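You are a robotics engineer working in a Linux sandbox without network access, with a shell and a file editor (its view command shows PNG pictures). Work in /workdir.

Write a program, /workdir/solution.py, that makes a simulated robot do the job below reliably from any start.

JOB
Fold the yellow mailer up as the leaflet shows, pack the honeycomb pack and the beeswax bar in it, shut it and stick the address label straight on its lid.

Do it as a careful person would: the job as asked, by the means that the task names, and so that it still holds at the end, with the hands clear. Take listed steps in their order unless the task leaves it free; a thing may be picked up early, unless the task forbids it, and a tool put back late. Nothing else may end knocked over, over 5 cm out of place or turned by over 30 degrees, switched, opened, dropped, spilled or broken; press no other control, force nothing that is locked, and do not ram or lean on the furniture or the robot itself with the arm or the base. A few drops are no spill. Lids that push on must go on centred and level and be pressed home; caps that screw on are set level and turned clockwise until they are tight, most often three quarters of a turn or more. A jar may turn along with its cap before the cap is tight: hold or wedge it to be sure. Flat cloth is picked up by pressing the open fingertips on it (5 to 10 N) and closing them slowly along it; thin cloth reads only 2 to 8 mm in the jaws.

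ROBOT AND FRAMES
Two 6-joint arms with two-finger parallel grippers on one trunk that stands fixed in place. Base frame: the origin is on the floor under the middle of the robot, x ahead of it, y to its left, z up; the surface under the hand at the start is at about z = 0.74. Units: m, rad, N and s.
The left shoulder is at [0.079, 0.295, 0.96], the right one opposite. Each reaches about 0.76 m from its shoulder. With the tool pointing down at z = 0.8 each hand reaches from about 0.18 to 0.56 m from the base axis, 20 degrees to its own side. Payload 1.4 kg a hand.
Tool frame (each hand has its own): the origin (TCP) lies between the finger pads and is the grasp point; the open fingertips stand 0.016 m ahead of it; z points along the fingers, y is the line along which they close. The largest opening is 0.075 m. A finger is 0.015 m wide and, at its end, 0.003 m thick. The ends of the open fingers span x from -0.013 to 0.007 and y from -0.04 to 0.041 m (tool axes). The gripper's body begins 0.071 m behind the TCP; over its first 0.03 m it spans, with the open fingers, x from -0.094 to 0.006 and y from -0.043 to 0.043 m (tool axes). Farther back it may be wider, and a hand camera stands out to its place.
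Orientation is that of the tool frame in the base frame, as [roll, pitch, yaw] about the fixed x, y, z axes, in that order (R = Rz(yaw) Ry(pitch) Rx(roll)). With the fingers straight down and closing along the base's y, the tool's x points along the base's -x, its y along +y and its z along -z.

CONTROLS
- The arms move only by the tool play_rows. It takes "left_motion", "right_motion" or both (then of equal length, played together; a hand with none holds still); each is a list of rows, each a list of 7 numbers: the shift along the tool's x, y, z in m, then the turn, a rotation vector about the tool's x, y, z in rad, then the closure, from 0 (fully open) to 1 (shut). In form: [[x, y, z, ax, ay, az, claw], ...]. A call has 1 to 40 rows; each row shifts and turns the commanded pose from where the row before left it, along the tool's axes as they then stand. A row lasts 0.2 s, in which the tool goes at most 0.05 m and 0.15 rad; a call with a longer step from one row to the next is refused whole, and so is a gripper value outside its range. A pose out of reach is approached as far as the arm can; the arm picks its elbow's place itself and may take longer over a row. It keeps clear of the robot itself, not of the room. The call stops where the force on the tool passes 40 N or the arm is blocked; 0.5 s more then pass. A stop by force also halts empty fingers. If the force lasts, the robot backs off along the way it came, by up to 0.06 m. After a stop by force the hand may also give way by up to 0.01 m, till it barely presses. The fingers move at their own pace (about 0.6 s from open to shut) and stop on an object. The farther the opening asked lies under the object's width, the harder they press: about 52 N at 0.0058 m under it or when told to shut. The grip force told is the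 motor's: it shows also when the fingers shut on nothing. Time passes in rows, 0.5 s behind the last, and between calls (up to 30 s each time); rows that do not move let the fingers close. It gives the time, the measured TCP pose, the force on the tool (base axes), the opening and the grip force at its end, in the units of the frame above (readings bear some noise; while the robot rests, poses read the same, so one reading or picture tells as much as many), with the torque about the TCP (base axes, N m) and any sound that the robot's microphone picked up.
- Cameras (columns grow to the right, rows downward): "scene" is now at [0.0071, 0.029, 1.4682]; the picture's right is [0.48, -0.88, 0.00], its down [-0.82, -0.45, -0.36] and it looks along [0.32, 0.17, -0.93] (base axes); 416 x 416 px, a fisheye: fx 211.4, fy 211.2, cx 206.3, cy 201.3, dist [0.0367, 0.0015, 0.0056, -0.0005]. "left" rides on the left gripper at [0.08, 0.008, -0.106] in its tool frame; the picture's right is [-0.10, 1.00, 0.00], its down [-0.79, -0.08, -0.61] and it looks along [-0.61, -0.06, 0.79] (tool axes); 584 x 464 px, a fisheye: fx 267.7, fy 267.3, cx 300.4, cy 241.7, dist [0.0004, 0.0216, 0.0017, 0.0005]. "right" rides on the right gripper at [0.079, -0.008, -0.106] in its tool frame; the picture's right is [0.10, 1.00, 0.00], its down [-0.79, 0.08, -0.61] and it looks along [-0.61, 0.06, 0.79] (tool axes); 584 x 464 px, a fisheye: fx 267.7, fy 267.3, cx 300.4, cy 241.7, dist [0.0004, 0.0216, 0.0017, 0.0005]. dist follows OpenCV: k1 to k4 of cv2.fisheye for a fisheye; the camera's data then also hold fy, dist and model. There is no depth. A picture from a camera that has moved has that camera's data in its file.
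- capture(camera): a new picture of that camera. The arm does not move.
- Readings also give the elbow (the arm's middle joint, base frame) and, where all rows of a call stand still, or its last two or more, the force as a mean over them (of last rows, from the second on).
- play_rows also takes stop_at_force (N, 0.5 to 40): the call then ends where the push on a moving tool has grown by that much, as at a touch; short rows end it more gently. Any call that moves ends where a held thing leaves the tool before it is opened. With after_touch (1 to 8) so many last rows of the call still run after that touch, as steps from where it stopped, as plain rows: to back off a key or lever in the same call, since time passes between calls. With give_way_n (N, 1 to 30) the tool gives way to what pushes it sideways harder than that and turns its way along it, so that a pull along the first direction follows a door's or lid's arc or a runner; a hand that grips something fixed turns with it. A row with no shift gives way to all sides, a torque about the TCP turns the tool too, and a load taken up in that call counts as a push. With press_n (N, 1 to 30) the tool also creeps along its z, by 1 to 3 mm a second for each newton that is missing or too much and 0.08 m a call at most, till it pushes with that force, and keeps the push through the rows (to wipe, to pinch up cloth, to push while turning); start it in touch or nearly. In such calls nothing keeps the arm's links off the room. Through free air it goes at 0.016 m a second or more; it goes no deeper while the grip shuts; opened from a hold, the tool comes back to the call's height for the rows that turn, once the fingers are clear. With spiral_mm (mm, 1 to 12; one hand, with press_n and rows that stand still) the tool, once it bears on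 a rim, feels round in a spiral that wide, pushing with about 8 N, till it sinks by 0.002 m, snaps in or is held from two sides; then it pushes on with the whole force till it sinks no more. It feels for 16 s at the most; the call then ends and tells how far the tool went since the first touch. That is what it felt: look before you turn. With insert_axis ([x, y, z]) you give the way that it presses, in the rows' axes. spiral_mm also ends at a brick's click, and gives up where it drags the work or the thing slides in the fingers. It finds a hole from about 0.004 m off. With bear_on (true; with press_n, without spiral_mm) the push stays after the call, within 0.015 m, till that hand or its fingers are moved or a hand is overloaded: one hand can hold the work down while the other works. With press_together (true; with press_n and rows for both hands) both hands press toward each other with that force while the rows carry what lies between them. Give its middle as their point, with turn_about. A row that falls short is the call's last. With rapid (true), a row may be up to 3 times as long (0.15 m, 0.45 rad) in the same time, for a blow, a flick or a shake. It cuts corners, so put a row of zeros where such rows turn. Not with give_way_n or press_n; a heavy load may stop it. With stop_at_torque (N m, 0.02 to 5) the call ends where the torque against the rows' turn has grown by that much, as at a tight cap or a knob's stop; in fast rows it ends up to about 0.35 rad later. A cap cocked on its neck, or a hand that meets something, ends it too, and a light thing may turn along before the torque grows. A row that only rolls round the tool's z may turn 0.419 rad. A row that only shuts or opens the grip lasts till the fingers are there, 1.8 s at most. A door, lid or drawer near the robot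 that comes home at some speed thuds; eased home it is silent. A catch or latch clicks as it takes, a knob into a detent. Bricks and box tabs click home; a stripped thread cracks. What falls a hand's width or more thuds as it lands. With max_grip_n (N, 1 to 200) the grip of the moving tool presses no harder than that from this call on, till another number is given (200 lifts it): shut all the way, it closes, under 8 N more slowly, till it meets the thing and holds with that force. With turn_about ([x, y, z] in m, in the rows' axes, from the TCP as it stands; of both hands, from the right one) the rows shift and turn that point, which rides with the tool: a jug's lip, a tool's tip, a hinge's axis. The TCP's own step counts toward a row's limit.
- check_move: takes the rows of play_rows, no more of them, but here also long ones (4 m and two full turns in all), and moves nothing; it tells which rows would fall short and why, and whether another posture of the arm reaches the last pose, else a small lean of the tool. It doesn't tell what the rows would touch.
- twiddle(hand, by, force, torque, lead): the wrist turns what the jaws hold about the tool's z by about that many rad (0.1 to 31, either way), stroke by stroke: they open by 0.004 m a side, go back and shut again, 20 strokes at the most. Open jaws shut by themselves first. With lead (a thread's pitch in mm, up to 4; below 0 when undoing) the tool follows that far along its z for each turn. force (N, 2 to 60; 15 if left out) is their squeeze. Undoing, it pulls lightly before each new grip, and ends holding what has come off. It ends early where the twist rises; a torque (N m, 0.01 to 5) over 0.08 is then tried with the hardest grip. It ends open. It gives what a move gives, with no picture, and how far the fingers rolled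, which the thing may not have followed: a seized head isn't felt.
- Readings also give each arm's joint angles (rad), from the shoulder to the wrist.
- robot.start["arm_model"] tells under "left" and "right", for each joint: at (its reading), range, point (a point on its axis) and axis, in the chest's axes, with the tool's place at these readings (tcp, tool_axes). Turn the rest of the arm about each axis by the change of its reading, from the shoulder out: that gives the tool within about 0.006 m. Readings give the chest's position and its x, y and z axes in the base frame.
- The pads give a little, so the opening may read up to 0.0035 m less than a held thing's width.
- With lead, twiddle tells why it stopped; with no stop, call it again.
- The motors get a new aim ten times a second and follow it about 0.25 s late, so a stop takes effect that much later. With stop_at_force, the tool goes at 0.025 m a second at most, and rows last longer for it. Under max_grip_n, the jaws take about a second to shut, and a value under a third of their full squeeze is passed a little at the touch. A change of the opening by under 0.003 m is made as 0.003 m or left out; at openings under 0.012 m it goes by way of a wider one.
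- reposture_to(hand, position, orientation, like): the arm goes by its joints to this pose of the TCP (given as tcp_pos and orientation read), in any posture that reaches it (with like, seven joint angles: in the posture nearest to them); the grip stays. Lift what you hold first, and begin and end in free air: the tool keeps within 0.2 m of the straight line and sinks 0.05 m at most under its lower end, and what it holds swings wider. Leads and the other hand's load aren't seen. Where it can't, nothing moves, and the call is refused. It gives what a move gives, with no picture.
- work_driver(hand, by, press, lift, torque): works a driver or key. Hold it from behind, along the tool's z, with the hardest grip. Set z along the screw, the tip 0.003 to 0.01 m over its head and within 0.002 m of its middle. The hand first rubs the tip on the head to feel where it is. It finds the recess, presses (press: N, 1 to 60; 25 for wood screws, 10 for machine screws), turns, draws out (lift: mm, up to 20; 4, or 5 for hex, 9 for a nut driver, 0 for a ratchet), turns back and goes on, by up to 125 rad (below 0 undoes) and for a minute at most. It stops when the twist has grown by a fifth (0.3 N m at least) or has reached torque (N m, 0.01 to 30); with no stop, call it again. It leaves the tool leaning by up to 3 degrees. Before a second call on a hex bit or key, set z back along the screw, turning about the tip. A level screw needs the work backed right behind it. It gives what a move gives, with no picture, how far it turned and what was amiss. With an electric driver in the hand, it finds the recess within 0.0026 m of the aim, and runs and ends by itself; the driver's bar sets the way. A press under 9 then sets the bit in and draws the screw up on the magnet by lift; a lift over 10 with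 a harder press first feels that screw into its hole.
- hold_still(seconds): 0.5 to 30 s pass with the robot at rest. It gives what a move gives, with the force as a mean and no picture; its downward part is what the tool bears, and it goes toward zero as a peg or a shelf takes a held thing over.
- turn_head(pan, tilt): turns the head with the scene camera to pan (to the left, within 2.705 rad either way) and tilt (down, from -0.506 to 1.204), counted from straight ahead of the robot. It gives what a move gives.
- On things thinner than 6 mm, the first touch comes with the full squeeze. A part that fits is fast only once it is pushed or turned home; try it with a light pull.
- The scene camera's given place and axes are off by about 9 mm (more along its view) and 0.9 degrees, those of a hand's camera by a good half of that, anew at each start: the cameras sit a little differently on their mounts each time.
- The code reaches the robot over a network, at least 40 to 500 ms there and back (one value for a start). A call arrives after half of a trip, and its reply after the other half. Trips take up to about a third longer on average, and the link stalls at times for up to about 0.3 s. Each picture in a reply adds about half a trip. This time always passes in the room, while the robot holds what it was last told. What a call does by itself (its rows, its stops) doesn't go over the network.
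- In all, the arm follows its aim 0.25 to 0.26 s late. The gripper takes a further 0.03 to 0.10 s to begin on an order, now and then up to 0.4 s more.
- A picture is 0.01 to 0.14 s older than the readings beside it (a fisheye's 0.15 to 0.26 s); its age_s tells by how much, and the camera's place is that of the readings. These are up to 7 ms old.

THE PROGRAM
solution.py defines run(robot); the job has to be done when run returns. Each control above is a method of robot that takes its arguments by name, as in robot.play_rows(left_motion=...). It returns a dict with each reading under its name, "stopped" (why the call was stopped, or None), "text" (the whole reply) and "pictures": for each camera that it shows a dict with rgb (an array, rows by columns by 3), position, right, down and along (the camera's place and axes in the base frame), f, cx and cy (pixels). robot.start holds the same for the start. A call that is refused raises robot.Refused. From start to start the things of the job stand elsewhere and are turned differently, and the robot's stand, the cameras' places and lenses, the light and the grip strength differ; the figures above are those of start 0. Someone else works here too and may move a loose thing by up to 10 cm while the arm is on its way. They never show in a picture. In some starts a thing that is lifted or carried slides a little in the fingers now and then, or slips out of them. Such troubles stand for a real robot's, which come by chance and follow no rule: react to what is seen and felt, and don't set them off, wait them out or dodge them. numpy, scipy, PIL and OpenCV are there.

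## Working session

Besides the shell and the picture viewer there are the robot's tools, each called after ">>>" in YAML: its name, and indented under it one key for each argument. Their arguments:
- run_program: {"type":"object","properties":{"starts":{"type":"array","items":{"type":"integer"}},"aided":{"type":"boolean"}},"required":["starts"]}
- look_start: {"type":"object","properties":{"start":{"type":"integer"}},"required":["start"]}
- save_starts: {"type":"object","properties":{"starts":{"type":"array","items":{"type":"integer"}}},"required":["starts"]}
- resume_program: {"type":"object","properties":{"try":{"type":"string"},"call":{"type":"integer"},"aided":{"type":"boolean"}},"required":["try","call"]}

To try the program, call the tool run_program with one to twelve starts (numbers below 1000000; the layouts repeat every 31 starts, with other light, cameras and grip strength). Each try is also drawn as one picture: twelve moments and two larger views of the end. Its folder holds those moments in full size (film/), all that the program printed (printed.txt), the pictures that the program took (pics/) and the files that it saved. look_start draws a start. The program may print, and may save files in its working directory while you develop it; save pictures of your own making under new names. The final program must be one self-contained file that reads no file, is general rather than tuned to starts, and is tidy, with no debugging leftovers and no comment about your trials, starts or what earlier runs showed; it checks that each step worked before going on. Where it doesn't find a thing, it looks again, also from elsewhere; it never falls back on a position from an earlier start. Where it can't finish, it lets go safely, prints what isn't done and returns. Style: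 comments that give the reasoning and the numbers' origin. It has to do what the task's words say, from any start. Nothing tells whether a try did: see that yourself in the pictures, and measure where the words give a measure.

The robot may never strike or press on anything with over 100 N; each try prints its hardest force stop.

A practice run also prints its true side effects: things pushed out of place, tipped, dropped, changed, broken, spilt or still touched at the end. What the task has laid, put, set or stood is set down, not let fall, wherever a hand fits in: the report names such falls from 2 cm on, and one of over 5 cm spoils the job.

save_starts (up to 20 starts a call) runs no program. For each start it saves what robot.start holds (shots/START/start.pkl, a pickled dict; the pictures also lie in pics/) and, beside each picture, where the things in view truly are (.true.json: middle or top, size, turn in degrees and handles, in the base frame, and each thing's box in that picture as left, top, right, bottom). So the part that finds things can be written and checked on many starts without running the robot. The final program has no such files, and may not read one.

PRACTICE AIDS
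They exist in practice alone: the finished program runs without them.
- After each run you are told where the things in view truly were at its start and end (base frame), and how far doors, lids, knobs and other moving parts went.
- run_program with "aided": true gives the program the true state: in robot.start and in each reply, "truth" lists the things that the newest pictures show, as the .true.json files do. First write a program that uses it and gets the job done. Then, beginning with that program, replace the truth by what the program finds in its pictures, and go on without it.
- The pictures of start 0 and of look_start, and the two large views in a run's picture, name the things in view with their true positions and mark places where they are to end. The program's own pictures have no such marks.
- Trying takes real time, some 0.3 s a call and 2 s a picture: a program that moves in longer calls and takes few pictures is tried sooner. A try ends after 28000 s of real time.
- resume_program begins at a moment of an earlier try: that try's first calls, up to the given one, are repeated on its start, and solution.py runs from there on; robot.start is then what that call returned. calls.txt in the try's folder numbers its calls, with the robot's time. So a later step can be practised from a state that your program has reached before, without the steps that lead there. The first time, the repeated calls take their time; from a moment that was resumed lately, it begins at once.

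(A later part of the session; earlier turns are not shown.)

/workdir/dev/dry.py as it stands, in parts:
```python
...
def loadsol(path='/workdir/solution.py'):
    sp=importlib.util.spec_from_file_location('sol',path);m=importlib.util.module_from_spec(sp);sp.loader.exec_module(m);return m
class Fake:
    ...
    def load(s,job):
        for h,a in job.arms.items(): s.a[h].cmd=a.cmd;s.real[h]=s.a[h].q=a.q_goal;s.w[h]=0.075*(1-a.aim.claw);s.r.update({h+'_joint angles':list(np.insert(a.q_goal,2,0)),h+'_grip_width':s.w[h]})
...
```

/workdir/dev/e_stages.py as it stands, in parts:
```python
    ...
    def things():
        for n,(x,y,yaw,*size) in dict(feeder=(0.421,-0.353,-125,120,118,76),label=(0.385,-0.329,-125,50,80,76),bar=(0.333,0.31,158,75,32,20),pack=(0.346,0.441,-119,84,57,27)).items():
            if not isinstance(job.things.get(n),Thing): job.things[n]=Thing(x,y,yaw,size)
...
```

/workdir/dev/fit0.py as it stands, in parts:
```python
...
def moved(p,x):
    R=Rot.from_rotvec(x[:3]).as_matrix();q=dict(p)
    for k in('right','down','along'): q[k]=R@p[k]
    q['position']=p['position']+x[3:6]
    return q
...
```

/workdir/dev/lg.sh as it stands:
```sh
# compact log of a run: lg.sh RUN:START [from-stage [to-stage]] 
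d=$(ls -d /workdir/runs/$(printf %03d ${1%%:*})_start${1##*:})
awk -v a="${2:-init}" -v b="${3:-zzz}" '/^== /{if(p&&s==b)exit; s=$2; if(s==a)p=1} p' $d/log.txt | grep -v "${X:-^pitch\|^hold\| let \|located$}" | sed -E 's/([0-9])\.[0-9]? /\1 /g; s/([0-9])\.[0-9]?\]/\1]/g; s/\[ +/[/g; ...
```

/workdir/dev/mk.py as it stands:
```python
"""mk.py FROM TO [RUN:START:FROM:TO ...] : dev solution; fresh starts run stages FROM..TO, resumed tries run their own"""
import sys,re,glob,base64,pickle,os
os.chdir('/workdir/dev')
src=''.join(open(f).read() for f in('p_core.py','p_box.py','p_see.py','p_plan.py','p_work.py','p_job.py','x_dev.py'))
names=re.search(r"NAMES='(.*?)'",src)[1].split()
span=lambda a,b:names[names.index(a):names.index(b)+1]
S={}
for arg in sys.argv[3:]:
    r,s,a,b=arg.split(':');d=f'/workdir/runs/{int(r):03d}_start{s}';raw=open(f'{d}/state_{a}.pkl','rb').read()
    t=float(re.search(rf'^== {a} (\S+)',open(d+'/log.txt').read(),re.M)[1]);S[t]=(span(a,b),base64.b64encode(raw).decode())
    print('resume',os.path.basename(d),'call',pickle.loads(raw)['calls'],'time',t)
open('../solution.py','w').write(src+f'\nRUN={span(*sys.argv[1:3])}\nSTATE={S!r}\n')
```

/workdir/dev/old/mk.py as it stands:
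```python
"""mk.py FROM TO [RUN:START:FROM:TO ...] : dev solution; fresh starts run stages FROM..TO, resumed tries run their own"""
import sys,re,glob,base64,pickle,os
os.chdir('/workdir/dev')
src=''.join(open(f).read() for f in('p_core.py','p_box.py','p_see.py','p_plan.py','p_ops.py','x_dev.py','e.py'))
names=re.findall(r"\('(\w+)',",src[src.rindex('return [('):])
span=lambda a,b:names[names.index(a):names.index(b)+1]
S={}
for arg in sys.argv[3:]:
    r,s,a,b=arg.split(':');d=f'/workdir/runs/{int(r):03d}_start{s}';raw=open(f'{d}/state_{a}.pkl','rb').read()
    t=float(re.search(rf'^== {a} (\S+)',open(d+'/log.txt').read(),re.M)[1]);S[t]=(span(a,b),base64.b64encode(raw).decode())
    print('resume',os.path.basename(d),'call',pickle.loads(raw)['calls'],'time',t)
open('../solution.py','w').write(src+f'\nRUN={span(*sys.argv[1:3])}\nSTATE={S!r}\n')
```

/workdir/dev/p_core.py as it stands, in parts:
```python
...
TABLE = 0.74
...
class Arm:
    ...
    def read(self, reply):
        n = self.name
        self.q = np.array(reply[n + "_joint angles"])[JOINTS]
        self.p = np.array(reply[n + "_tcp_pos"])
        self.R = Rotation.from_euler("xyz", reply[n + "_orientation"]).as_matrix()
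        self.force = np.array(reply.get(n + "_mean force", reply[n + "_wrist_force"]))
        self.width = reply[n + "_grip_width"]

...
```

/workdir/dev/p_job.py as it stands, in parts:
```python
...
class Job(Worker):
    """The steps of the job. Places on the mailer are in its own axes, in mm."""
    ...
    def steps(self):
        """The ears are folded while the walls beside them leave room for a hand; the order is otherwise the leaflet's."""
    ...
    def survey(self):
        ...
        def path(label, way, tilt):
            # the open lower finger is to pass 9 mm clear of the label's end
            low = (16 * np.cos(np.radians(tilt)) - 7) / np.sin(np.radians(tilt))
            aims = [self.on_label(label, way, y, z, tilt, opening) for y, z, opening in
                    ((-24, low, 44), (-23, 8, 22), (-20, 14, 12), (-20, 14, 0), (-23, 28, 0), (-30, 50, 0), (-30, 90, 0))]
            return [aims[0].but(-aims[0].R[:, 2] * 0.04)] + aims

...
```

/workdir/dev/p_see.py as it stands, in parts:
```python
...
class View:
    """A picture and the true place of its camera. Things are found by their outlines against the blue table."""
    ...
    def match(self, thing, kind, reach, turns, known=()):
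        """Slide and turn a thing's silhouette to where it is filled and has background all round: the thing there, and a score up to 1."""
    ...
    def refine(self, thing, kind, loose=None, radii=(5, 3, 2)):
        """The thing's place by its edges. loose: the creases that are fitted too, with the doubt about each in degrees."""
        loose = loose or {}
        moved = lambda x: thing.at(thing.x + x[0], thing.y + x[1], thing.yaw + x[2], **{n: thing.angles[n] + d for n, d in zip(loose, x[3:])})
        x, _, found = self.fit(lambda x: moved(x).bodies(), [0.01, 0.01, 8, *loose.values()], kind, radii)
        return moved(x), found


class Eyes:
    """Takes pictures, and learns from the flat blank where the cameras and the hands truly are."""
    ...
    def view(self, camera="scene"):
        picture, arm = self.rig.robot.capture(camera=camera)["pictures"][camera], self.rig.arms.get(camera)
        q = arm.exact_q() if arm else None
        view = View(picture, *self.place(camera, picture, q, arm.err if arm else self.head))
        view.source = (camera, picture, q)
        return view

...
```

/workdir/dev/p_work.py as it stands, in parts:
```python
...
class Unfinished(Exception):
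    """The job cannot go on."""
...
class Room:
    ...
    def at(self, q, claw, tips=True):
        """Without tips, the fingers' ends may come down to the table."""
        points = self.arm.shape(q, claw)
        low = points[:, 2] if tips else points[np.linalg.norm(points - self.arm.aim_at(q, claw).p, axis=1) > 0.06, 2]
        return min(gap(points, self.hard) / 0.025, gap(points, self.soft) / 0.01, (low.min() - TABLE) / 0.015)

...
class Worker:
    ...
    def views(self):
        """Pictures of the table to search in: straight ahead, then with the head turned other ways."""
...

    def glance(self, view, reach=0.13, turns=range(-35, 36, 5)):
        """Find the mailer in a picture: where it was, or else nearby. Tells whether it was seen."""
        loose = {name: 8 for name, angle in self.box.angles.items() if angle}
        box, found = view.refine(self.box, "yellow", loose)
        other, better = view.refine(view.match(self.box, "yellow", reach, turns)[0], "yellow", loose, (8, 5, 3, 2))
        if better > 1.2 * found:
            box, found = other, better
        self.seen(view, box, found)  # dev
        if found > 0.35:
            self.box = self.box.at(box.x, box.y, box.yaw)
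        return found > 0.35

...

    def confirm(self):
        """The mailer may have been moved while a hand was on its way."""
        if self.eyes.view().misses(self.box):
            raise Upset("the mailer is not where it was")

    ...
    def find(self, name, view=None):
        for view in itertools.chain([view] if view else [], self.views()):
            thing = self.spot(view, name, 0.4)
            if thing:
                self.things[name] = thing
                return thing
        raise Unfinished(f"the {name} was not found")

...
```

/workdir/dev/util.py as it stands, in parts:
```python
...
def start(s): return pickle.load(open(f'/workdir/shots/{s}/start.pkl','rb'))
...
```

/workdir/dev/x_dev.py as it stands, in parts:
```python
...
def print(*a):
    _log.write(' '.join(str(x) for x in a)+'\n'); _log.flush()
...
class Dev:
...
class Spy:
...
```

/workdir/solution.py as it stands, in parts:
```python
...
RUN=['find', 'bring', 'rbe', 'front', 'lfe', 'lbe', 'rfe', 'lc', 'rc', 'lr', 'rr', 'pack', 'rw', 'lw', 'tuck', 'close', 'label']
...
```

```bash
cd /workdir/dev; sed -n 400,770p p_job.py
```

```text
    def right_wall(self):
        """The hand needs more room for this than for the flat work, so the box may first have to get away from the feeder."""
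        self.carry(self.stations["roll"])
        self.bear_down("left")
        self.glance(self.eyes.view())
        self.roll("right")

    def centre(self):
        """Bring the box to where the goods go in and the lid is worked on."""
        if not near(self.box, self.stations["lid"], 0.025, 6):
            self.carry(self.stations["lid"])
            self.look()

    # ---- the goods

    def grips(self, thing, opening):
        """Ways to hold a thing across its width, by pitch and by the side the camera is on."""
        return {(pitch, way): Aim(thing.p(0, 0, 7), rz(thing.yaw) @ tool(Y, way * X, 0, pitch), claw(opening), TIP + [0.006, 0, 0])
                for pitch in range(0, 41, 8) for way in (1, -1)}

    def nudge(self, name):
        """Draw a thing that no grip reaches toward the middle of the left arm's range, with a fingertip on its top."""
        thing, shoulder = self.things[name], self.arms["left"].point[0]
        top = thing.p(0, 0, thing.size[2])
        free = np.minimum(self.table.clearance([self.box] + [other for key, other in self.things.items() if key != name]), self.table.inside)
        end = min((top + rz(turn) @ X * far for turn in range(0, 360, 15) for far in (0.05, 0.08, 0.11)),
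                  key=lambda p: abs(np.linalg.norm((p - shoulder)[:2]) - 0.37) + 0.1 * np.linalg.norm(p - top)
                  + 5 * max(0.05 - look_up(free, np.linspace(top, p, 8)[3:]).min(), 0))
        over, start, stop, off = self.room("left", but=[name]).best(self.pressing("left", [top + UP * 0.025, top, end, end + UP * 0.025]))
        self.travel("left", over)
        self.press("left", start, 5)
        push = 5 * (SLIDING * unit(end - top) - UP)
        self.rig.go("left", start.but(push=push), stop.but(push=push), stop.but(push=-UP * 5), stop, off, step=0.012)
        self.things[name] = thing.at(*end[:2], thing.yaw)
        self.show("nudged", "left")  # dev

    def take(self, name, goal, over):
        """Grip a thing so that it can be put at the goal. Gives the aim for that, or None."""
        arm, thing = self.arms["left"], self.things[name]
        takes, puts = self.grips(thing, 75), self.grips(goal, thing.size[1] + 10)
        try:
            first, second = self.room("left", but=[name]).best(
                ((a, b) for a in takes for b in puts if a[0] == b[0]),
                lambda pair: [takes[pair[0]], puts[pair[1]], takes[pair[0]].but(UP * 0.045), puts[pair[1]].but(UP * over)], 0.3)
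        except Upset:
            self.nudge(name)
            return None
        print("grip", first, second)  # dev
        # a last look from just above, since the thing may have been moved meanwhile
        self.travel("left", takes[first].but(UP * 0.045), rest=1)
        seen = self.spot(self.eyes.view("left"), name, 0.04)
        if seen is None or not near(seen, thing, 0.02, 15, 180):
            return None
        seen.yaw = thing.yaw + (seen.yaw - thing.yaw + 90) % 180 - 90
        take = self.grips(seen, 75)[first]
        self.rig.go("left", take.but(UP * 0.04), take, step=0.012, rest=1)
        self.rig.go("left", take.but(claw=1), rest=5, max_grip_n=25)
        self.show("taken", "left")  # dev
        if abs(arm.width * 1000 - thing.size[1] + 2) > 5:
            self.rig.go("left", take, take, take, take.but(UP * 0.045), step=0.015, max_grip_n=200)
            return None
        del self.things[name]
        arm.load = (seen.points() - take.tip()) @ take.R + TIP
        return puts[second]

    def shift(self, name, goal, over):
        """Set a thing down at a goal, coming from a height over it."""
        arm = self.arms["left"]
        holds = lambda: arm.width * 1000 > goal.size[1] - 7
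        for _ in range(6):
            put = self.take(name, goal, over)
            if put:
                self.rig.go("left", arm.aim.but(UP * 0.015), step=0.012)
                if holds():
                    self.travel("left", put.but(UP * over, claw=1))
                    self.show("over", "left")  # dev
                if holds():
                    self.rig.go("left", put.but(UP * 0.012, claw=1), step=0.015)
                    self.rig.go("left", put.but(claw=1), step=0.005, rest=1)
                    self.show("down", "left")  # dev
                arm.load = Arm.load
                if holds():
                    self.things[name] = goal
                    self.rig.go("left", put, rest=2, max_grip_n=200)
                    self.rig.go("left", put.but(UP * max(over, 0.04)), step=0.015)
                    return
                self.rig.go("left", arm.aim.but(UP * 0.04), max_grip_n=200)
            self.find(name)
        raise Unfinished(f"the {name} could not be moved")

    def pack(self):
        """The goods lie side by side, lengthwise from front to back, clear of where the wings and the tuck flap come down."""
        for name, x in (("bar", 42), ("pack", -30)):
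            self.attempt(None, self.centre)
            spot = self.box.p(x, 4, CARD)
            self.shift(name, Thing(*spot[:2], self.box.yaw + 90, self.things[name].size, spot[2]), 0.072)
        self.look()

    # ---- the lid

    def on_lid(self, side, x, y, z, opening):
        """The hand comes from its own side, with the blades' sloping edges about upright, astride the plane of the upright lid."""
        return Aim(self.box.p(SIGN[side] * x, y, z), self.box.R @ tool(Y, SIGN[side] * X, 0, 50), claw(opening), TIP - [0.006, 0, 0])

    def wing(self, side):
        """The front finger goes round the wing's crease; the other then lies behind the lid, and the jaws finish the fold."""
        self.centre()
        box, s, holder = self.box, SIGN[side], OTHER[side]

        def aim(angle, force=0.0, reach=35):
            c, n = np.cos(np.radians(angle)), np.sin(np.radians(angle))
            y = 59 - reach * n - CARD / 2
            opening = min(55, 59 + CARD / 2 - y + (167 - angle) / 3.5)
            return self.on_lid(side, 87 + reach * c, y + opening / 2, 136, opening).but(push=box.R @ [-s * n, -c, 0] * force)

        def both(*path):
            # the hand that pinches the lid's top takes up the push and its moment
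            grip = self.arms[holder].aim
            back = [grip.but(push=-aim.push, twist=cross(aim.push, aim.p - grip.p)) for aim in path]
            self.rig.move({side: path, holder: back}, step=0.008)
            self.show("wing", side)  # dev

        self.pinch(holder, self.on_lid(holder, 55, 59, 160, 40), 0.075)
        self.travel(side, aim(-16, 0, 75))
        self.rig.go(side, aim(-35, 0, 43), step=0.015)
        both(aim(-12, 1.5), *[aim(angle, 3) for angle in (8, 35, 65, 95, 120, 140)], aim(155, 2), aim(167, 0, 34))
        self.rig.wait(4)
        both(aim(150, 0, 31), aim(125, 0, 30), aim(100, 0, 30), aim(60, 0, 33), aim(30, 0, 60))
        box.angles[side + " wing"] = 96
        self.let_go(holder, 0.075)

    def hold_rim(self):
        """The right hand bears on the middle of its wall, which loads both corners and so keeps the box from turning."""
        R = self.box.R @ tool(-X, -Y, 30, 10)
        rim = Aim(self.box.p(96, 5, 60), R, 1, corner(R))
        self.travel("right", rim.but(UP * 0.015))
        self.confirm()
        self.press("right", rim, 18)

    def tuck(self):
        """Fold the tuck flap as far as the wrist turns, so that a fingertip can later rest on it."""
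        self.centre()
        box, grip = self.box, self.on_lid("left", 45, 59, 205, 40)
        turned = lambda angle: grip.but(claw=1).turned(box.p(0, 59, 174), rot(box.R @ X * np.radians(angle)))
        self.hold_rim()
        last = self.room("left", but=["tuck"]).best(range(86, 59, -2), lambda angle: [turned(angle)])
        self.pinch("left", grip, 0.04)
        self.rig.go("left", *[turned(angle) for angle in np.linspace(0, last, 10)], step=0.012)
        self.show(f"tuck {last}", "left")  # dev
        self.check_pinch("left")
        self.rig.wait(4)
        self.most["tuck"], box.angles["tuck"] = last + 3, sprung(last + 3)
        self.rig.go("left", *[turned(angle) for angle in np.linspace(last, box.angles["tuck"], 5)], step=0.015)
        self.let_go("left", 0.04)

    def on_tuck(self, place, lid, tuck, off=0.0):
        """The front finger of the open hand on the tuck flap's outside, with the force that holds both creases there.
        place: where along the flap, and the hand's pitch."""
        box, (x, pitch) = self.box, place
        R, angles, moments, levers = box.R @ tool(Y, -X, 15, pitch), {"lid": lid, "tuck": tuck}, [], []
        p = box.on("tuck", (x, 231.7 + 39, -CARD / 2 - off), angles)[0]
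        # a crease is a spring from its rest to the farthest that it has been folded, and yields there at about 1 N mm a mm
        for name, strength in (("lid", 0.175), ("tuck", 0.16)):
            most = max(self.most[name], angles[name], 13)
            moments.append(strength * max(angles[name] - sprung(most), 0) / (most - sprung(most)))
            levers.append(cross(box.R @ X, p - box.on(name, (x, PANELS[name][1][1], 0), angles)[0]))
        return Aim(p, R, claw(72), fingertip(R, box.R @ -Y, 72), np.linalg.lstsq(levers, moments, rcond=None)[0] * (off == 0))

    def on_top(self, place, lid, radius, opening, force=0.0, off=0.0, lean=3):
        """The back finger on the lid's top."""
        p, axes = self.box.on("lid", (place[0], 117 + radius, -CARD / 2 - off), {"lid": lid})
        R = self.box.R @ tool(Y, -X, lean, place[1])
        return Aim(p, R, claw(opening), fingertip(R, self.box.R @ Y, opening), axes[:, 2] * force)

    def resting(self):
        return sprung(self.most["lid"]), sprung(self.most["tuck"])

    def lead(self, place, *stages):
        """The fingertip sticks to the flap by friction, so its place sets both creases, as long as neither is eased.
        The arm is soft, so after each stage the aims are shifted by what the hand has missed."""
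        arm, bias = self.arms["left"], np.zeros(3)
        self.rig.go("left", self.on_tuck(place, *self.resting(), 12), rest=1)
        for stage in ([(*self.resting(), 1), *stages[0]], *stages[1:]):
            aims = [self.on_tuck(place, *angles) for angles in stage]
            self.rig.go("left", *[aim.but(bias) for aim in aims], step=0.008)
            self.show(f"lead {stage[-1]} {bias * 1000 @ self.box.R}", "left")  # dev
            self.most = {name: max(self.most[name], angle) for name, angle in zip(("lid", "tuck"), stage[-1])}
            missed = aims[-1].p - arm.where()
            if missed @ self.box.R @ Y < -0.012:
                self.leave_tuck(place)
                raise Upset("the finger has slipped off the tuck flap")
            bias = np.clip(bias + 0.6 * missed, -0.02, 0.02) * [1, 1, 0]

    def leave_tuck(self, place):
        """Out to the front first and then up, in case the finger has got under the flap."""
        aim, z = self.on_tuck(place, 0, 0, 1), self.box.local(self.arms["left"].where())[2]
        self.rig.go("left", *[aim.but(p=self.box.p(place[0], *at)) for at in ((-92, max(z, 75)), (-92, 165), (-50, 195))], step=0.02, rest=1)
        self.box.angles.update(zip(("lid", "tuck"), self.resting()))

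    def soften(self, place):
        """A finger would slip against new creases. So first the flap is folded farther, and then the lid, with the flap outside."""
        if self.most["tuck"] < 100:
            self.lead(place, [(6, 45, 0.1), (13, 50), (18, 62), (23, 78), (29, 92)], [(38, 106)])
            self.rig.wait(2)
            self.rig.go("left", *[self.on_tuck(place, *at) for at in ((27, 80, 2), (*self.resting(), 3), (*self.resting(), 14))], step=0.015)
        if self.most["lid"] < 80:
            lid, shut = self.resting()[0], lambda lid, force=0, off=0: self.on_top(place, lid, 88, 0, force, off + 3, 0)
            behind = shut(lid, 0, 18)
            self.rig.go("left", behind.but(p=self.box.p(place[0], 45, 225)), rest=2)
            self.rig.go("left", behind.but(UP * 0.04), behind, shut(lid, 0, 4), *[shut(a, 2) for a in np.linspace(lid + 5, 78, 8)], step=0.012)
            self.show("soft", "left")  # dev
            self.rig.wait(6)
            # a fold that is held sets like a quick one that goes 9 degrees farther
            self.most["lid"] = 87
            self.rig.go("left", *[shut(a) for a in np.linspace(72, 45, 4)], shut(45, 0, 45), step=0.02)
            self.rig.go("left", self.on_tuck(place, *self.resting(), 30))

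    def close(self):
        """The flap's end passes inside the front wall if it is folded by over 103 degrees when the lid is at 63; 118 leaves 14 mm."""
        if self.most["lid"] == 0:
            self.centre()
        box = self.box
        self.hold_rim()
        place = self.room("left", but=PANELS).best(itertools.product((15, 5, -5, -15, -25), (15, 25)),
                                                   lambda place: [self.on_tuck(place, *at) for at in ((*self.resting(), 14), (40, 110), (69, 119))])
        print("close", place)  # dev
        self.travel("left", self.on_tuck(place, *self.resting(), 14))
        self.soften(place)
        lid = self.resting()[0]
        self.lead(place, *[[(max(a, lid + 3), b)] for a, b in ((48, 68), (50, 80), (51, 92), (52, 105), (53, 113), (55, 117), (60, 118), (65, 119), (69, 119))])
        # the flap springs against the wall's inside, and the other finger takes the lid over; friction then keeps it down
        self.rig.go("left", self.on_tuck(place, 68, 98, 3), self.on_top(place, 75, 57, 72, 2, 0, 10), self.on_top(place, 78, 60, 72, 3), step=0.008)
        self.show("down", "left")  # dev
        self.stow("right")
        self.rig.go("left", self.on_top(place, 90, 66, 72), self.on_top(place, 90, 66, 72, 10), step=0.005, rest=10)
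        self.show("home", "left")  # dev
        self.rig.go("left", self.on_top(place, 90, 66, 72), self.on_top(place, 90, 66, 72, 0, 25), step=0.01)
        # seen from above, a lid that has sprung up hides in the box's outline; the hand's camera sees it from the side
        self.most["lid"] = 98
        self.leave_tuck(place)
        shut = box.at(box.x, box.y, box.yaw, lid=90, tuck=90)
        view = self.eyes.view("left")
        print("shut?", view.agreement(shut), view.agreement(box))  # dev
        if view.agreement(box) > view.agreement(shut):
            raise Upset("the lid has sprung up again")
        self.box = shut

    # ---- the label

    def on_label(self, label, way, y, z, tilt, opening=0):
        """The hand at a label's free end, pointing along it and down by tilt, one finger over the other."""
        return Aim(label.p(0, y, z), rz(label.yaw) @ tool(Y, way * X, 90 - tilt), claw(opening))

    def address(self):
        """The label's place on the shut lid, as the leaflet shows it."""
        x, y, top = self.box.p(21, 0, 61)
        return Thing(x, y, self.box.yaw, THINGS["label"][0], top)

    def peel(self):
        """The label's end stands out over the feeder's bar: the lower finger goes under it and bends it up, and the hand
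        draws it off upward. Gives the side that the camera is on."""
        arm, view = self.arms["right"], self.look()

        def path(label, way, tilt):
            # the open lower finger is to pass 9 mm clear of the label's end
            low = (16 * np.cos(np.radians(tilt)) - 7) / np.sin(np.radians(tilt))
            aims = [self.on_label(label, way, y, z, tilt, opening) for y, z, opening in
                    ((-24, low, 44), (-23, 8, 22), (-20, 14, 12), (-20, 14, 0), (-23, 28, 0), (-30, 50, 0), (-30, 90, 0))]
            return [aims[0].but(-aims[0].R[:, 2] * 0.04)] + aims

        feeder, label = self.find("feeder", view), self.find("label", view)
        label.yaw += 180 * (rz(label.yaw)[:2, 1] @ [feeder.x - label.x, feeder.y - label.y] < 0)
        way, tilt = self.room("right", but=["label", "feeder"]).best(
            ((way, tilt) for tilt in (45, 50, 40, 55, 35, 60, 65) for way in (1, -1)),
            lambda how: path(label, *how)[::2] + path(label, *how)[-1:] + [self.on_label(self.address(), how[0], -25, 10, 40)])
        print("peel", way, tilt)  # dev
        self.travel("right", path(label, way, tilt)[0], rest=2)
        seen = self.spot(self.eyes.view("right"), "label", 0.04)
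        if seen is None or not near(seen, label, 0.015, 10, 180):
            raise Upset("the label is not where it was")
        seen.yaw = label.yaw + (seen.yaw - label.yaw + 90) % 180 - 90
        aims = path(seen, way, tilt)
        self.rig.go("right", *aims[:2], step=0.012, rest=1)
        for aim in aims[2:4]:
            self.rig.go("right", aim, rest=1)
        # jaws that snap shut would wrench at the part that still sticks
        self.rig.go("right", aims[4], rest=5, max_grip_n=7)
        self.show("shut", "right")  # dev
        self.rig.go("right", *aims[5:], step=0.006, rest=1)
        self.show("peeled", "right")  # dev
        del self.things["label"]
        arm.load = block(np.linspace(-25, 25, 6), (0,), np.linspace(20, 82, 7)) / 1000
        return way

    def lay(self, way):
        """The far end goes down first and sticks; the hand then lowers the rest, and the other hand pins it while the fingers leave."""
        arm, place, tilt = self.arms["right"], self.address(), 40
        # the label in the hand: its shift across, how far it stands out of the fingers, its turn and its droop
        held = np.array([0, 66, 0, 4.0])
        steep = lambda: held[1] * np.sin(np.radians(tilt + held[3])) * 0.97

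        def grip(z, hover=0.0):
            # with the far end in its place and the fingers z over the lid; the label bends, which shortens it a little
            aim = self.on_label(place, way, 40 - np.sqrt(held[1] ** 2 - 1.15 * z * z), z + hover, tilt)
            normal = aim.R[:, 1] * np.sign(aim.R[2, 1])
            return aim.but(place.p(-held[0], 0, 0) - place.p(0, 0, 0), R=rot(normal * -np.radians(held[2])) @ aim.R)

        def sheet(x):
            tip, R = arm.pose()
            normal = R[:, 1] * np.sign(R[2, 1])
            corners = block((-25, 25), (x[1] - 80, x[1]), (0, 0.2)) @ (rz(x[2]) @ rx(-x[3])).T + [x[0], 0, 0]
            return [tip + corners @ [cross(R[:, 2], normal), R[:, 2], normal] / 1000]

        self.travel("right", grip(steep(), 25))
        load, arm.load = arm.load, Arm.load
        turns = [self.box.R @ tool(rz(yaw) @ Y, rz(yaw) @ -X, 0, pitch) for pitch in (30, 40, 50) for yaw in (0, -15, -30)]
        dab = self.room("left", beside=[grip(8).but(claw=claw(14))], but=PANELS).best(
            (Aim(place.p(0, 24, 0), R, 1, TIP + [0.006, 0, 0]) for R in turns), lambda aim: [aim, aim.but(-aim.R[:, 2] * 0.05)])
        arm.load = load
        self.travel("left", dab.but(-dab.R[:, 2] * 0.11 + self.box.R @ Y * 0.02, claw=0), rest=1)
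        self.confirm()
        view = self.eyes.view("left")
        change, _, found = view.fit(lambda x: sheet(held + x), [4, 5, 8, 8], "white", (25, 15, 8, 4, 2))
        held += change
        self.measured(view, sheet(held), held, found)  # dev
        arm.load = Arm.load
        if found < 0.3:
            raise Upset("the label is not in the hand")
        self.rig.go("right", grip(steep(), 15), grip(steep()), grip(25), grip(10), step=0.004, rest=1)
        self.show("laid", "right")  # dev
        self.rig.go("left", dab.but(-dab.R[:, 2] * 0.02), rest=1)
        self.press("left", dab, 12)
        free = arm.aim.but(arm.aim.R[:, 1] * np.sign(arm.aim.R[2, 1]) * 0.006, claw=claw(12))
        self.rig.go("right", free, rest=2)
        self.rig.go("right", free.but(self.box.R @ -Y * 0.04), step=0.004)
        self.show("back", "right")  # dev
        self.stow("right")
        # from the part that sticks outward, so that no blister is left
        for y in (10, -3, -15, -26, -35, 35):
            slack, spot = self.arms["left"].aim.but(push=np.zeros(3)), dab.but(p=place.p(0, y, 0))
            self.rig.go("left", slack, slack.but(UP * 0.014), spot.but(UP * 0.012), step=0.012)
            self.press("left", spot, 10)

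    def label(self):
        way = None
        for _ in range(4):
            try:
                if not len(self.arms["right"].load):
                    way = self.peel()
                self.lay(way)
            except Upset as upset:
                print("RETRY", upset)  # dev
                self.look()
                continue
            view = self.look()
            self.things["label"] = self.address()
            seen = self.spot(view, "label", 0.08)
            if seen and near(seen, self.address(), 0.02, 6, 180):
                return
            raise Unfinished("the label does not lie straight in its place")
        raise Unfinished("the label could not be taken")
```

```bash
cd /workdir/dev; cat lib.py t_plan.py; ls ../runs/050_start5 ../runs/049_start8; grep -n "heard" ../runs/058_start5/calls.txt | head -3; sed -n 1,30p view.py
```

```text
import pickle,json,glob,sys,time,numpy as np,cv2
from PIL import Image
for _f in('p_core.py','p_box.py','p_see.py','p_plan.py'): exec(compile(open('/workdir/dev/'+_f).read(),_f,'exec'))
from util import sheet,truth,start,load
np.set_printoptions(precision=1,suppress=True,linewidth=170)
def rawview(p): return View(p,np.array(p['position']),Rotation.from_matrix(np.c_[p['right'],p['down'],p['along']]).as_matrix())
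def draw(v,*things,k=2,crop=None):
    im=cv2.resize(v.lens['rgb'],None,fx=k,fy=k,interpolation=cv2.INTER_CUBIC)
    for t in things:
        mix,at,n=v.outline(t.bodies())
        for a in at: cv2.circle(im,tuple(np.int32(((a+.5)*k-.5)*16)),12,(255,0,0),-1,cv2.LINE_AA,4)
    return im if crop is None else im[crop[1]*k:crop[3]*k,crop[0]*k:crop[2]*k]
def wrap(a,m=360): return (a+m/2)%m-m/2
import sys,pickle,time,numpy as np,cv2
sys.path.insert(0,'/workdir/dev')
from dry import *
from util import sheet
S=loadsol();ims=[]
for n in sys.argv[1:]:
    D=pickle.load(open(f'/workdir/runs/049_start{n}/survey.pkl','rb'));pic=D['data'][0]['pic']
    f=Fake(S,pickle.load(open(f'/workdir/shots/{n}/start.pkl','rb')))
    f.capture=lambda camera:dict(f.r,pictures={camera:pic})
    job=S.Job(f);S.Dev.job=job
    t=time.time();job.stow();job.survey();print('survey',time.time()-t);t=time.time();job.make_room();print('room',time.time()-t);t=time.time()
    poses=job.route.poses(job.box);print([(round(b.x*1000),round(b.y*1000),round(b.yaw)) for b in poses])
    im=np.zeros((400,680,3),np.uint8);im[job.table.inside>0]=(60,60,120);im[job.table.other]=(200,0,0)
    for b in poses: cv2.polylines(im,[np.int32(S.cells(body[::2,:2])) for body in b.bodies()],True,(120,120,0))
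    for b,c in((poses[0],(0,255,0)),(poses[-1],(255,255,0))): cv2.polylines(im,[np.int32(S.cells(body[::2,:2])) for body in b.bodies()],True,c)
    for k,th in job.things.items():
        if k!='table': im[S.fill(th.bodies())]=(200,200,200)
    ims.append(im[::-1,::-1].copy())
    job.shift=lambda name,goal,over:(print('shift',name,goal.x,goal.y),job.things.update({name:goal}))
    job.look=lambda:None
    job.bring();print('bring',time.time()-t)
sheet(ims,2,'/workdir/v.png')
print(open('/tmp/dry/log.txt').read())
../runs/049_start8:
calls.txt
film
film.png
log.txt
pics
printed.txt
rec.pkl
solution.py
state_cal.pkl
state_end.pkl
state_init.pkl
survey.pkl

../runs/050_start5:
calls.txt
film
film.png
log.txt
pics
printed.txt
rec.pkl
solution.py
state_bring.pkl
state_cal.pkl
state_cal2.pkl
state_cf.pkl
state_close.pkl
state_front.pkl
state_go.pkl
state_init.pkl
state_label.pkl
state_lay.pkl
state_lbe.pkl
state_lc.pkl
state_lfe.pkl
state_lr.pkl
state_lw.pkl
state_pack.pkl
state_raise.pkl
state_rbe.pkl
state_rc.pkl
state_rfe.pkl
state_rr.pkl
state_rw.pkl
state_shift.pkl
state_survey.pkl
state_swap.pkl
state_tuck.pkl
views.pkl
"""offline: clearance check and drawing of recorded states (list of dict(q={h:q},w={h:w},box=(x,y,yaw,angles),tag))"""
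import sys,pickle,numpy as np,cv2
from scipy.spatial import cKDTree,ConvexHull
G={}
exec(open('/workdir/dev/p_core.py').read()+open('/workdir/dev/p_box.py').read(),G)
def bx(x,y,z): return np.array([[a,b,c] for a in x for b in y for c in z],float)
def cyl(a,b,r):
    a=np.array(a,float);b=np.array(b,float);d=(b-a)/np.linalg.norm(b-a);u=np.cross(d,[.3,.5,.8]);u/=np.linalg.norm(u);v=np.cross(d,u)
    c=np.array([r*(np.cos(t)*u+np.sin(t)*v) for t in np.arange(8)*np.pi/4]);return np.r_[a+c,b+c]
F1=np.array([[6,0,16],[6,3,16],[-6,0,16],[-6,3,16],[6,0,-55],[6,22,-55],[-60,0,-35],[-60,24,-35],[-60,0,-55],[-60,28,-55]],float)
F2=np.array([[6,0,-55],[6,22,-55],[-60,0,-35],[-60,24,-35],[-100,0,-45],[-100,28,-45],[-100,0,-71],[-100,28,-71],[6,0,-71],[6,22,-71]],float)
def cloud(V,d):
    H=ConvexHull(V);o=[]
    for s in H.simplices:
        a,b,c=V[s];n=int(max(np.linalg.norm(b-a),np.linalg.norm(c-a),np.linalg.norm(c-b))/d)+1
        o+=[a+(b-a)*i/n+(c-a)*j/n for i in range(n+1) for j in range(n+1-i)]
    o=np.array(o);return o[np.unique(np.round(o/(d*.7)),axis=0,return_index=True)[1]]
FIX=lambda s:[bx((-94,6),(-43,43),(-101,-71)),cyl((-44,0,-101),(-44,0,-200),33),cyl((-10,0,-100),(80,8*s,-122),9),bx((68,98),(8*s-15,8*s+15),(-136,-104))]
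FC=np.r_[cloud(F1,4),F1,cloud(F2,7)];XC={s:np.vstack([cloud(V,8) for V in FIX(s)]) for s in(1,-1)}
def hand(arm,q,w,cl=False):
    p,R,ax,pt=arm.true_chain(q);s=1 if arm.name=='left' else -1;T=lambda V:p*1000+V@R.T;pt=pt*1000
    fg=lambda V:[T((V+[0,w*500,0])*[1,k,1]) for k in(1,-1)]
    links=[cyl(pt[3]-ax[3]*38,pt[3]+ax[3]*38,33),cyl(pt[4]-ax[4]*70,pt[4]+ax[4]*20,30),cyl(pt[3],pt[2]+(pt[3]-pt[2])*.05+[0,0,40],30),cyl(pt[1],pt[2],32)]
    if cl:
        L=[a+(b-a)*t for V in links[:3] for a,b in zip(V[:8],V[8:]) for t in np.linspace(0,1,10)]
        return np.vstack(fg(FC)+[T(XC[s]),L])
    return fg(F1)+fg(F2)+[T(V) for V in FIX(s)]+links
def panels(box):
    fr=box.frames();o={}
    for n,(_,_,_,P) in G['PANELS'].items():
```

```bash
cd /workdir/dev; cat > dry3.py <<'EOF'
"""dry3.py RUN:START [TO]: whole job kinematically, from the survey view of a run (plan.pkl or survey.pkl); looks are stubbed"""
import sys,os,pickle,time,numpy as np
sys.path.insert(0,'/workdir/dev')
from dry import *
S=loadsol();r,st=sys.argv[1].split(':');d=f'/workdir/runs/{int(r):03d}_start{st}'
f=Fake(S,pickle.load(open(f'/workdir/shots/{int(st)%31}/start.pkl','rb')))
f.r.update(left_finger_force=0,right_finger_force=0)
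pr=f.play_rows
def play(**k):
    o=pr(**k);o['heard']='click' if k.get('max_grip_n')==7 else None
    for h in S.HANDS:
        if o[h+'_grip_width']<1e-4: o[h+'_grip_width']=f.held if h=='left' and f.held else 0.002
    return o
f.play_rows=play;f.held=0
if os.path.exists(d+'/plan.pkl'): P=pickle.load(open(d+'/plan.pkl','rb'));view=S.View(P['lens'],P['p'],P['R'])
else:
    p=pickle.load(open(d+'/survey.pkl','rb'))['data'][0]['pic'];view=S.View(p,np.array(p['position']),Rot.from_matrix(np.c_[p['right'],p['down'],p['along']]).as_matrix())
view.source=('scene',None,None)
job=S.Job(S.Spy(f));S.Dev.job=job;S.Eyes.view=lambda s,*a:view
S.Job.calibrate=lambda s,n:None
t=time.time();job.survey();print('survey cpu',round(time.time()-t,1))
class V:
    source=('scene',)
    def fit(s,make,spread,*a): make(np.zeros(len(spread))); return np.zeros(len(spread)),None,1.0
    def misses(s,t): return False
    def fold(s,box,n): return box.angles[n]
    def agreement(s,box): return box.angles['lid']
S.Eyes.view=lambda s,*a:V()
S.Job.glance=lambda s,*a,**k:True; S.Job.spot=lambda s,v,n,r:s.things[n].at(s.things[n].x,s.things[n].y,s.things[n].yaw)
take=S.Job.take
def tk(s,name,goal,over): f.held=goal.size[1]/1000-0.002;return take(s,name,goal,over)
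S.Job.take=tk
shift=S.Job.shift
def sh(s,*a): shift(s,*a);f.held=0
S.Job.shift=sh
for name,(_,g) in list(zip(S.NAMES,job.steps()))[1:]:
    job.tag=name;t=time.time();S.print('==',name,round(f.t));g();S.print('   cpu',round(time.time()-t,1))
    if sys.argv[2:]==[name]: break
print('time',round(f.t),'calls',f.n)
pickle.dump(dict(rec=S.Dev.rec,err={h:a.err for h,a in job.arms.items()}),open('rec.pkl','wb'))
os.system('cut -c1-150 log.txt')
EOF
python3 mk.py find label; time python3 dry3.py 49:14
```

```text
  look 535 38 20.1 found0.21
  look 546 92 147.4 found0.88
  spot scene feeder (645,-206,4) score0.70 found0.97 
  spot scene label (592,-208,92) score0.80 found1.00 
  spot scene bar (525,377,16) score0.60 found1.00 
  spot scene pack (417,366,104) score0.81 found1.00 
stations [(np.float64(0.425), np.float64(0.08)), (np.float64(0.425), np.float64(0.08)), (np.float64(0.42), np.float64(0.07))]
== bring 6
grip (0, 1) (0, -1)
out of reach left [ 220.  520. 1015.] 0.0036 [-52.   10.5  81.4  87.4  90.  -12. ]
out of reach right [ 220. -520. 1015.] 0.0035 [-52.   10.5  81.4  87.4  90.  -12. ]
   cpu 6.5
== rbe 118
hold [-55.   25.    2.6] [ 0.  0. -1.] [-0.9 -0.3  0. ]
   cpu 2.1
== front 166
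hold [-15.  -81.    2.6] [ 0.3 -0.1 -0.9] [-0.9 -0.4 -0.2]
hold [40.  22.   2.6] [ 0.1  0.7 -0.8] [-0.8 -0.4 -0.4]
   cpu 7.7
== lfe 251
hold [40.  22.   2.6] [ 0.1  0.7 -0.8] [-0.8 -0.4 -0.4]
   cpu 4.6
== lbe 297
hold [55.  25.   2.6] [ 0.2  0.3 -0.9] [-0.9 -0.3 -0.2]
   cpu 2.5
== rfe 345
hold [-40.   22.    2.6] [ 0.1 -0.7 -0.8] [-0.8  0.4 -0.4]
   cpu 6.6
== lc 390
hold [20.   5.   2.6] [ 0.   0.3 -1. ] [-1.  0.  0.]
   cpu 1.7
== rc 422
hold [-20.    5.    2.6] [ 0.  0. -1.] [-0.9  0.3  0. ]
   cpu 1.4
== lr 454
out of reach left [ 220.  520. 1015.] 0.0036 [-52.   10.5  81.4  87.4  90.  -12. ]
out of reach left [ 220.  520. 1015.] 0.0036 [-52.   10.5  81.4  87.4  90.  -12. ]
out of reach right [ 220. -520. 1015.] 0.0035 [-52.   10.5  81.4  87.4  90.  -12. ]
out of reach left [ 220.  520. 1015.] 0.0036 [-52.   10.5  81.4  87.4  90.  -12. ]
out of reach right [ 220. -520. 1015.] 0.0035 [-52.   10.5  81.4  87.4  90.  -12. ]
   cpu 4.4
== rr 567
   cpu 1.2
== pack 624
out of reach left [ 220.  520. 1015.] 0.0036 [-52.   10.5  81.4  87.4  90.  -12. ]
out of reach right [ 220. -520. 1015.] 0.0035 [-52.   10.5  81.4  87.4  90.  -12. ]
tight left 0.78
grip (40, -1) (40, -1)
out of reach right [ 220. -520. 1015.] 0.0035 [-52.   10.5  81.4  87.4  90.  -12. ]
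tight left 0.72
grip (40, -1) (40, -1)
out of reach right [ 220. -520. 1015.] 0.0035 [-52.   10.5  81.4  87.4  90.  -12. ]
   cpu 5.2
== rw 687
   cpu 1.3
== lw 725
   cpu 1.3
== tuck 764
   cpu 1.0
== close 805
close (5, 25)
shut? 90 51.0
out of reach right [ 220. -520. 1015.] 0.0035 [-52.   10.5  81.4  87.4  90.  -12. ]
   cpu 1.3
== label 885
out of reach left [ 220.  520. 1015.] 0.0036 [-52.   10.5  81.4  87.4  90.  -12. ]
out of reach right [ 220. -520. 1015.] 0.0035 [-52.   10.5  81.4  87.4  90.  -12. ]
peel 1 45
  held [ 0. 66.  0.  4.] found1.00 [438.1  59.  852.5] None
out of reach right [ 220. -520. 1015.] 0.0035 [-52.   10.5  81.4  87.4  90.  -12. ]
   cpu 2.6
survey cpu 5.3
time 978 calls 376
real	0m59.127s
user	0m58.764s
sys	0m0.284s
```

```bash
cd /workdir/dev; python3 - <<'EOF'
s=open('p_work.py').read()
a=s.index("    def glance(");b=s.index("    def confirm(")
s=s[:a]+'''    def glance(self, view, *wider):
        """Find the mailer in a picture: where it was, or else in ever wider searches (metres, degrees). Tells whether it was seen."""
        loose = {name: 8 for name, angle in self.box.angles.items() if angle}
        box, found = view.refine(self.box, "yellow", loose)
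        for reach, turn in ((0.13, 35), *wider):
            other, better = view.refine(view.match(self.box, "yellow", reach, range(-turn, turn + 1, 5))[0], "yellow", loose, (8, 5, 3, 2))
            if better > 1.2 * found:
                box, found = other, better
            if found > 0.7:
                break
        self.seen(view, box, found)  # dev
        if found > 0.35:
            self.box = self.box.at(box.x, box.y, box.yaw)
        return found > 0.35

    def look(self, *panels):
        """Find the mailer, how far some of its panels are folded, and whatever else has been moved. Gives the picture."""
        # the folded box looks much the same from behind, so only the flat blank is tried all the way round
        wide = (0.35, 80 if self.box.angles["back"] else 180)
        for view in self.views():
            seen = self.glance(view, wide)
            angles = {name: view.fold(self.box, name) for name in panels}
            if any(angle != self.box.angles[name] for name, angle in angles.items()):
                self.box.angles.update(angles)
                seen = self.glance(view, wide)
            if seen:
                gone = [name for name, thing in self.things.items() if thing.base == TABLE and view.misses(thing)]
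                for name in gone + ["label"] * ("feeder" in gone and "label" in self.things):
                    self.find(name, view)
                return view
        raise Unfinished("the mailer was not found")

'''+s[b:]
open('p_work.py','w').write(s)
EOF
sed -i 's/\${2:-init}/${2:-find}/' lg.sh
python3 mk.py find label; python3 dry3.py 49:3 bring | head -20
```

```text
  look 517 16 -46.8 found0.77
  spot scene feeder (506,-248,8) score0.72 found0.87 
  spot scene label (458,-256,99) score0.82 found1.00 
  spot scene bar (514,317,83) score0.63 found1.00 
  spot scene pack (471,476,29) score0.82 found1.00 
stations [(np.float64(0.435), np.float64(0.095)), (np.float64(0.435), np.float64(0.155)), (np.float64(0.43), np.float64(0.07))]
== bring 5
grip (0, 1) (0, -1)
out of reach left [ 220.  520. 1015.] 0.0035 [-52.1  10.5  81.4  87.4  90.  -12.1]
out of reach right [ 220. -520. 1015.] 0.0035 [-52.   10.5  81.5  87.4  90.  -12. ]
   cpu 3.1
survey cpu 4.6
time 63 calls 28
```

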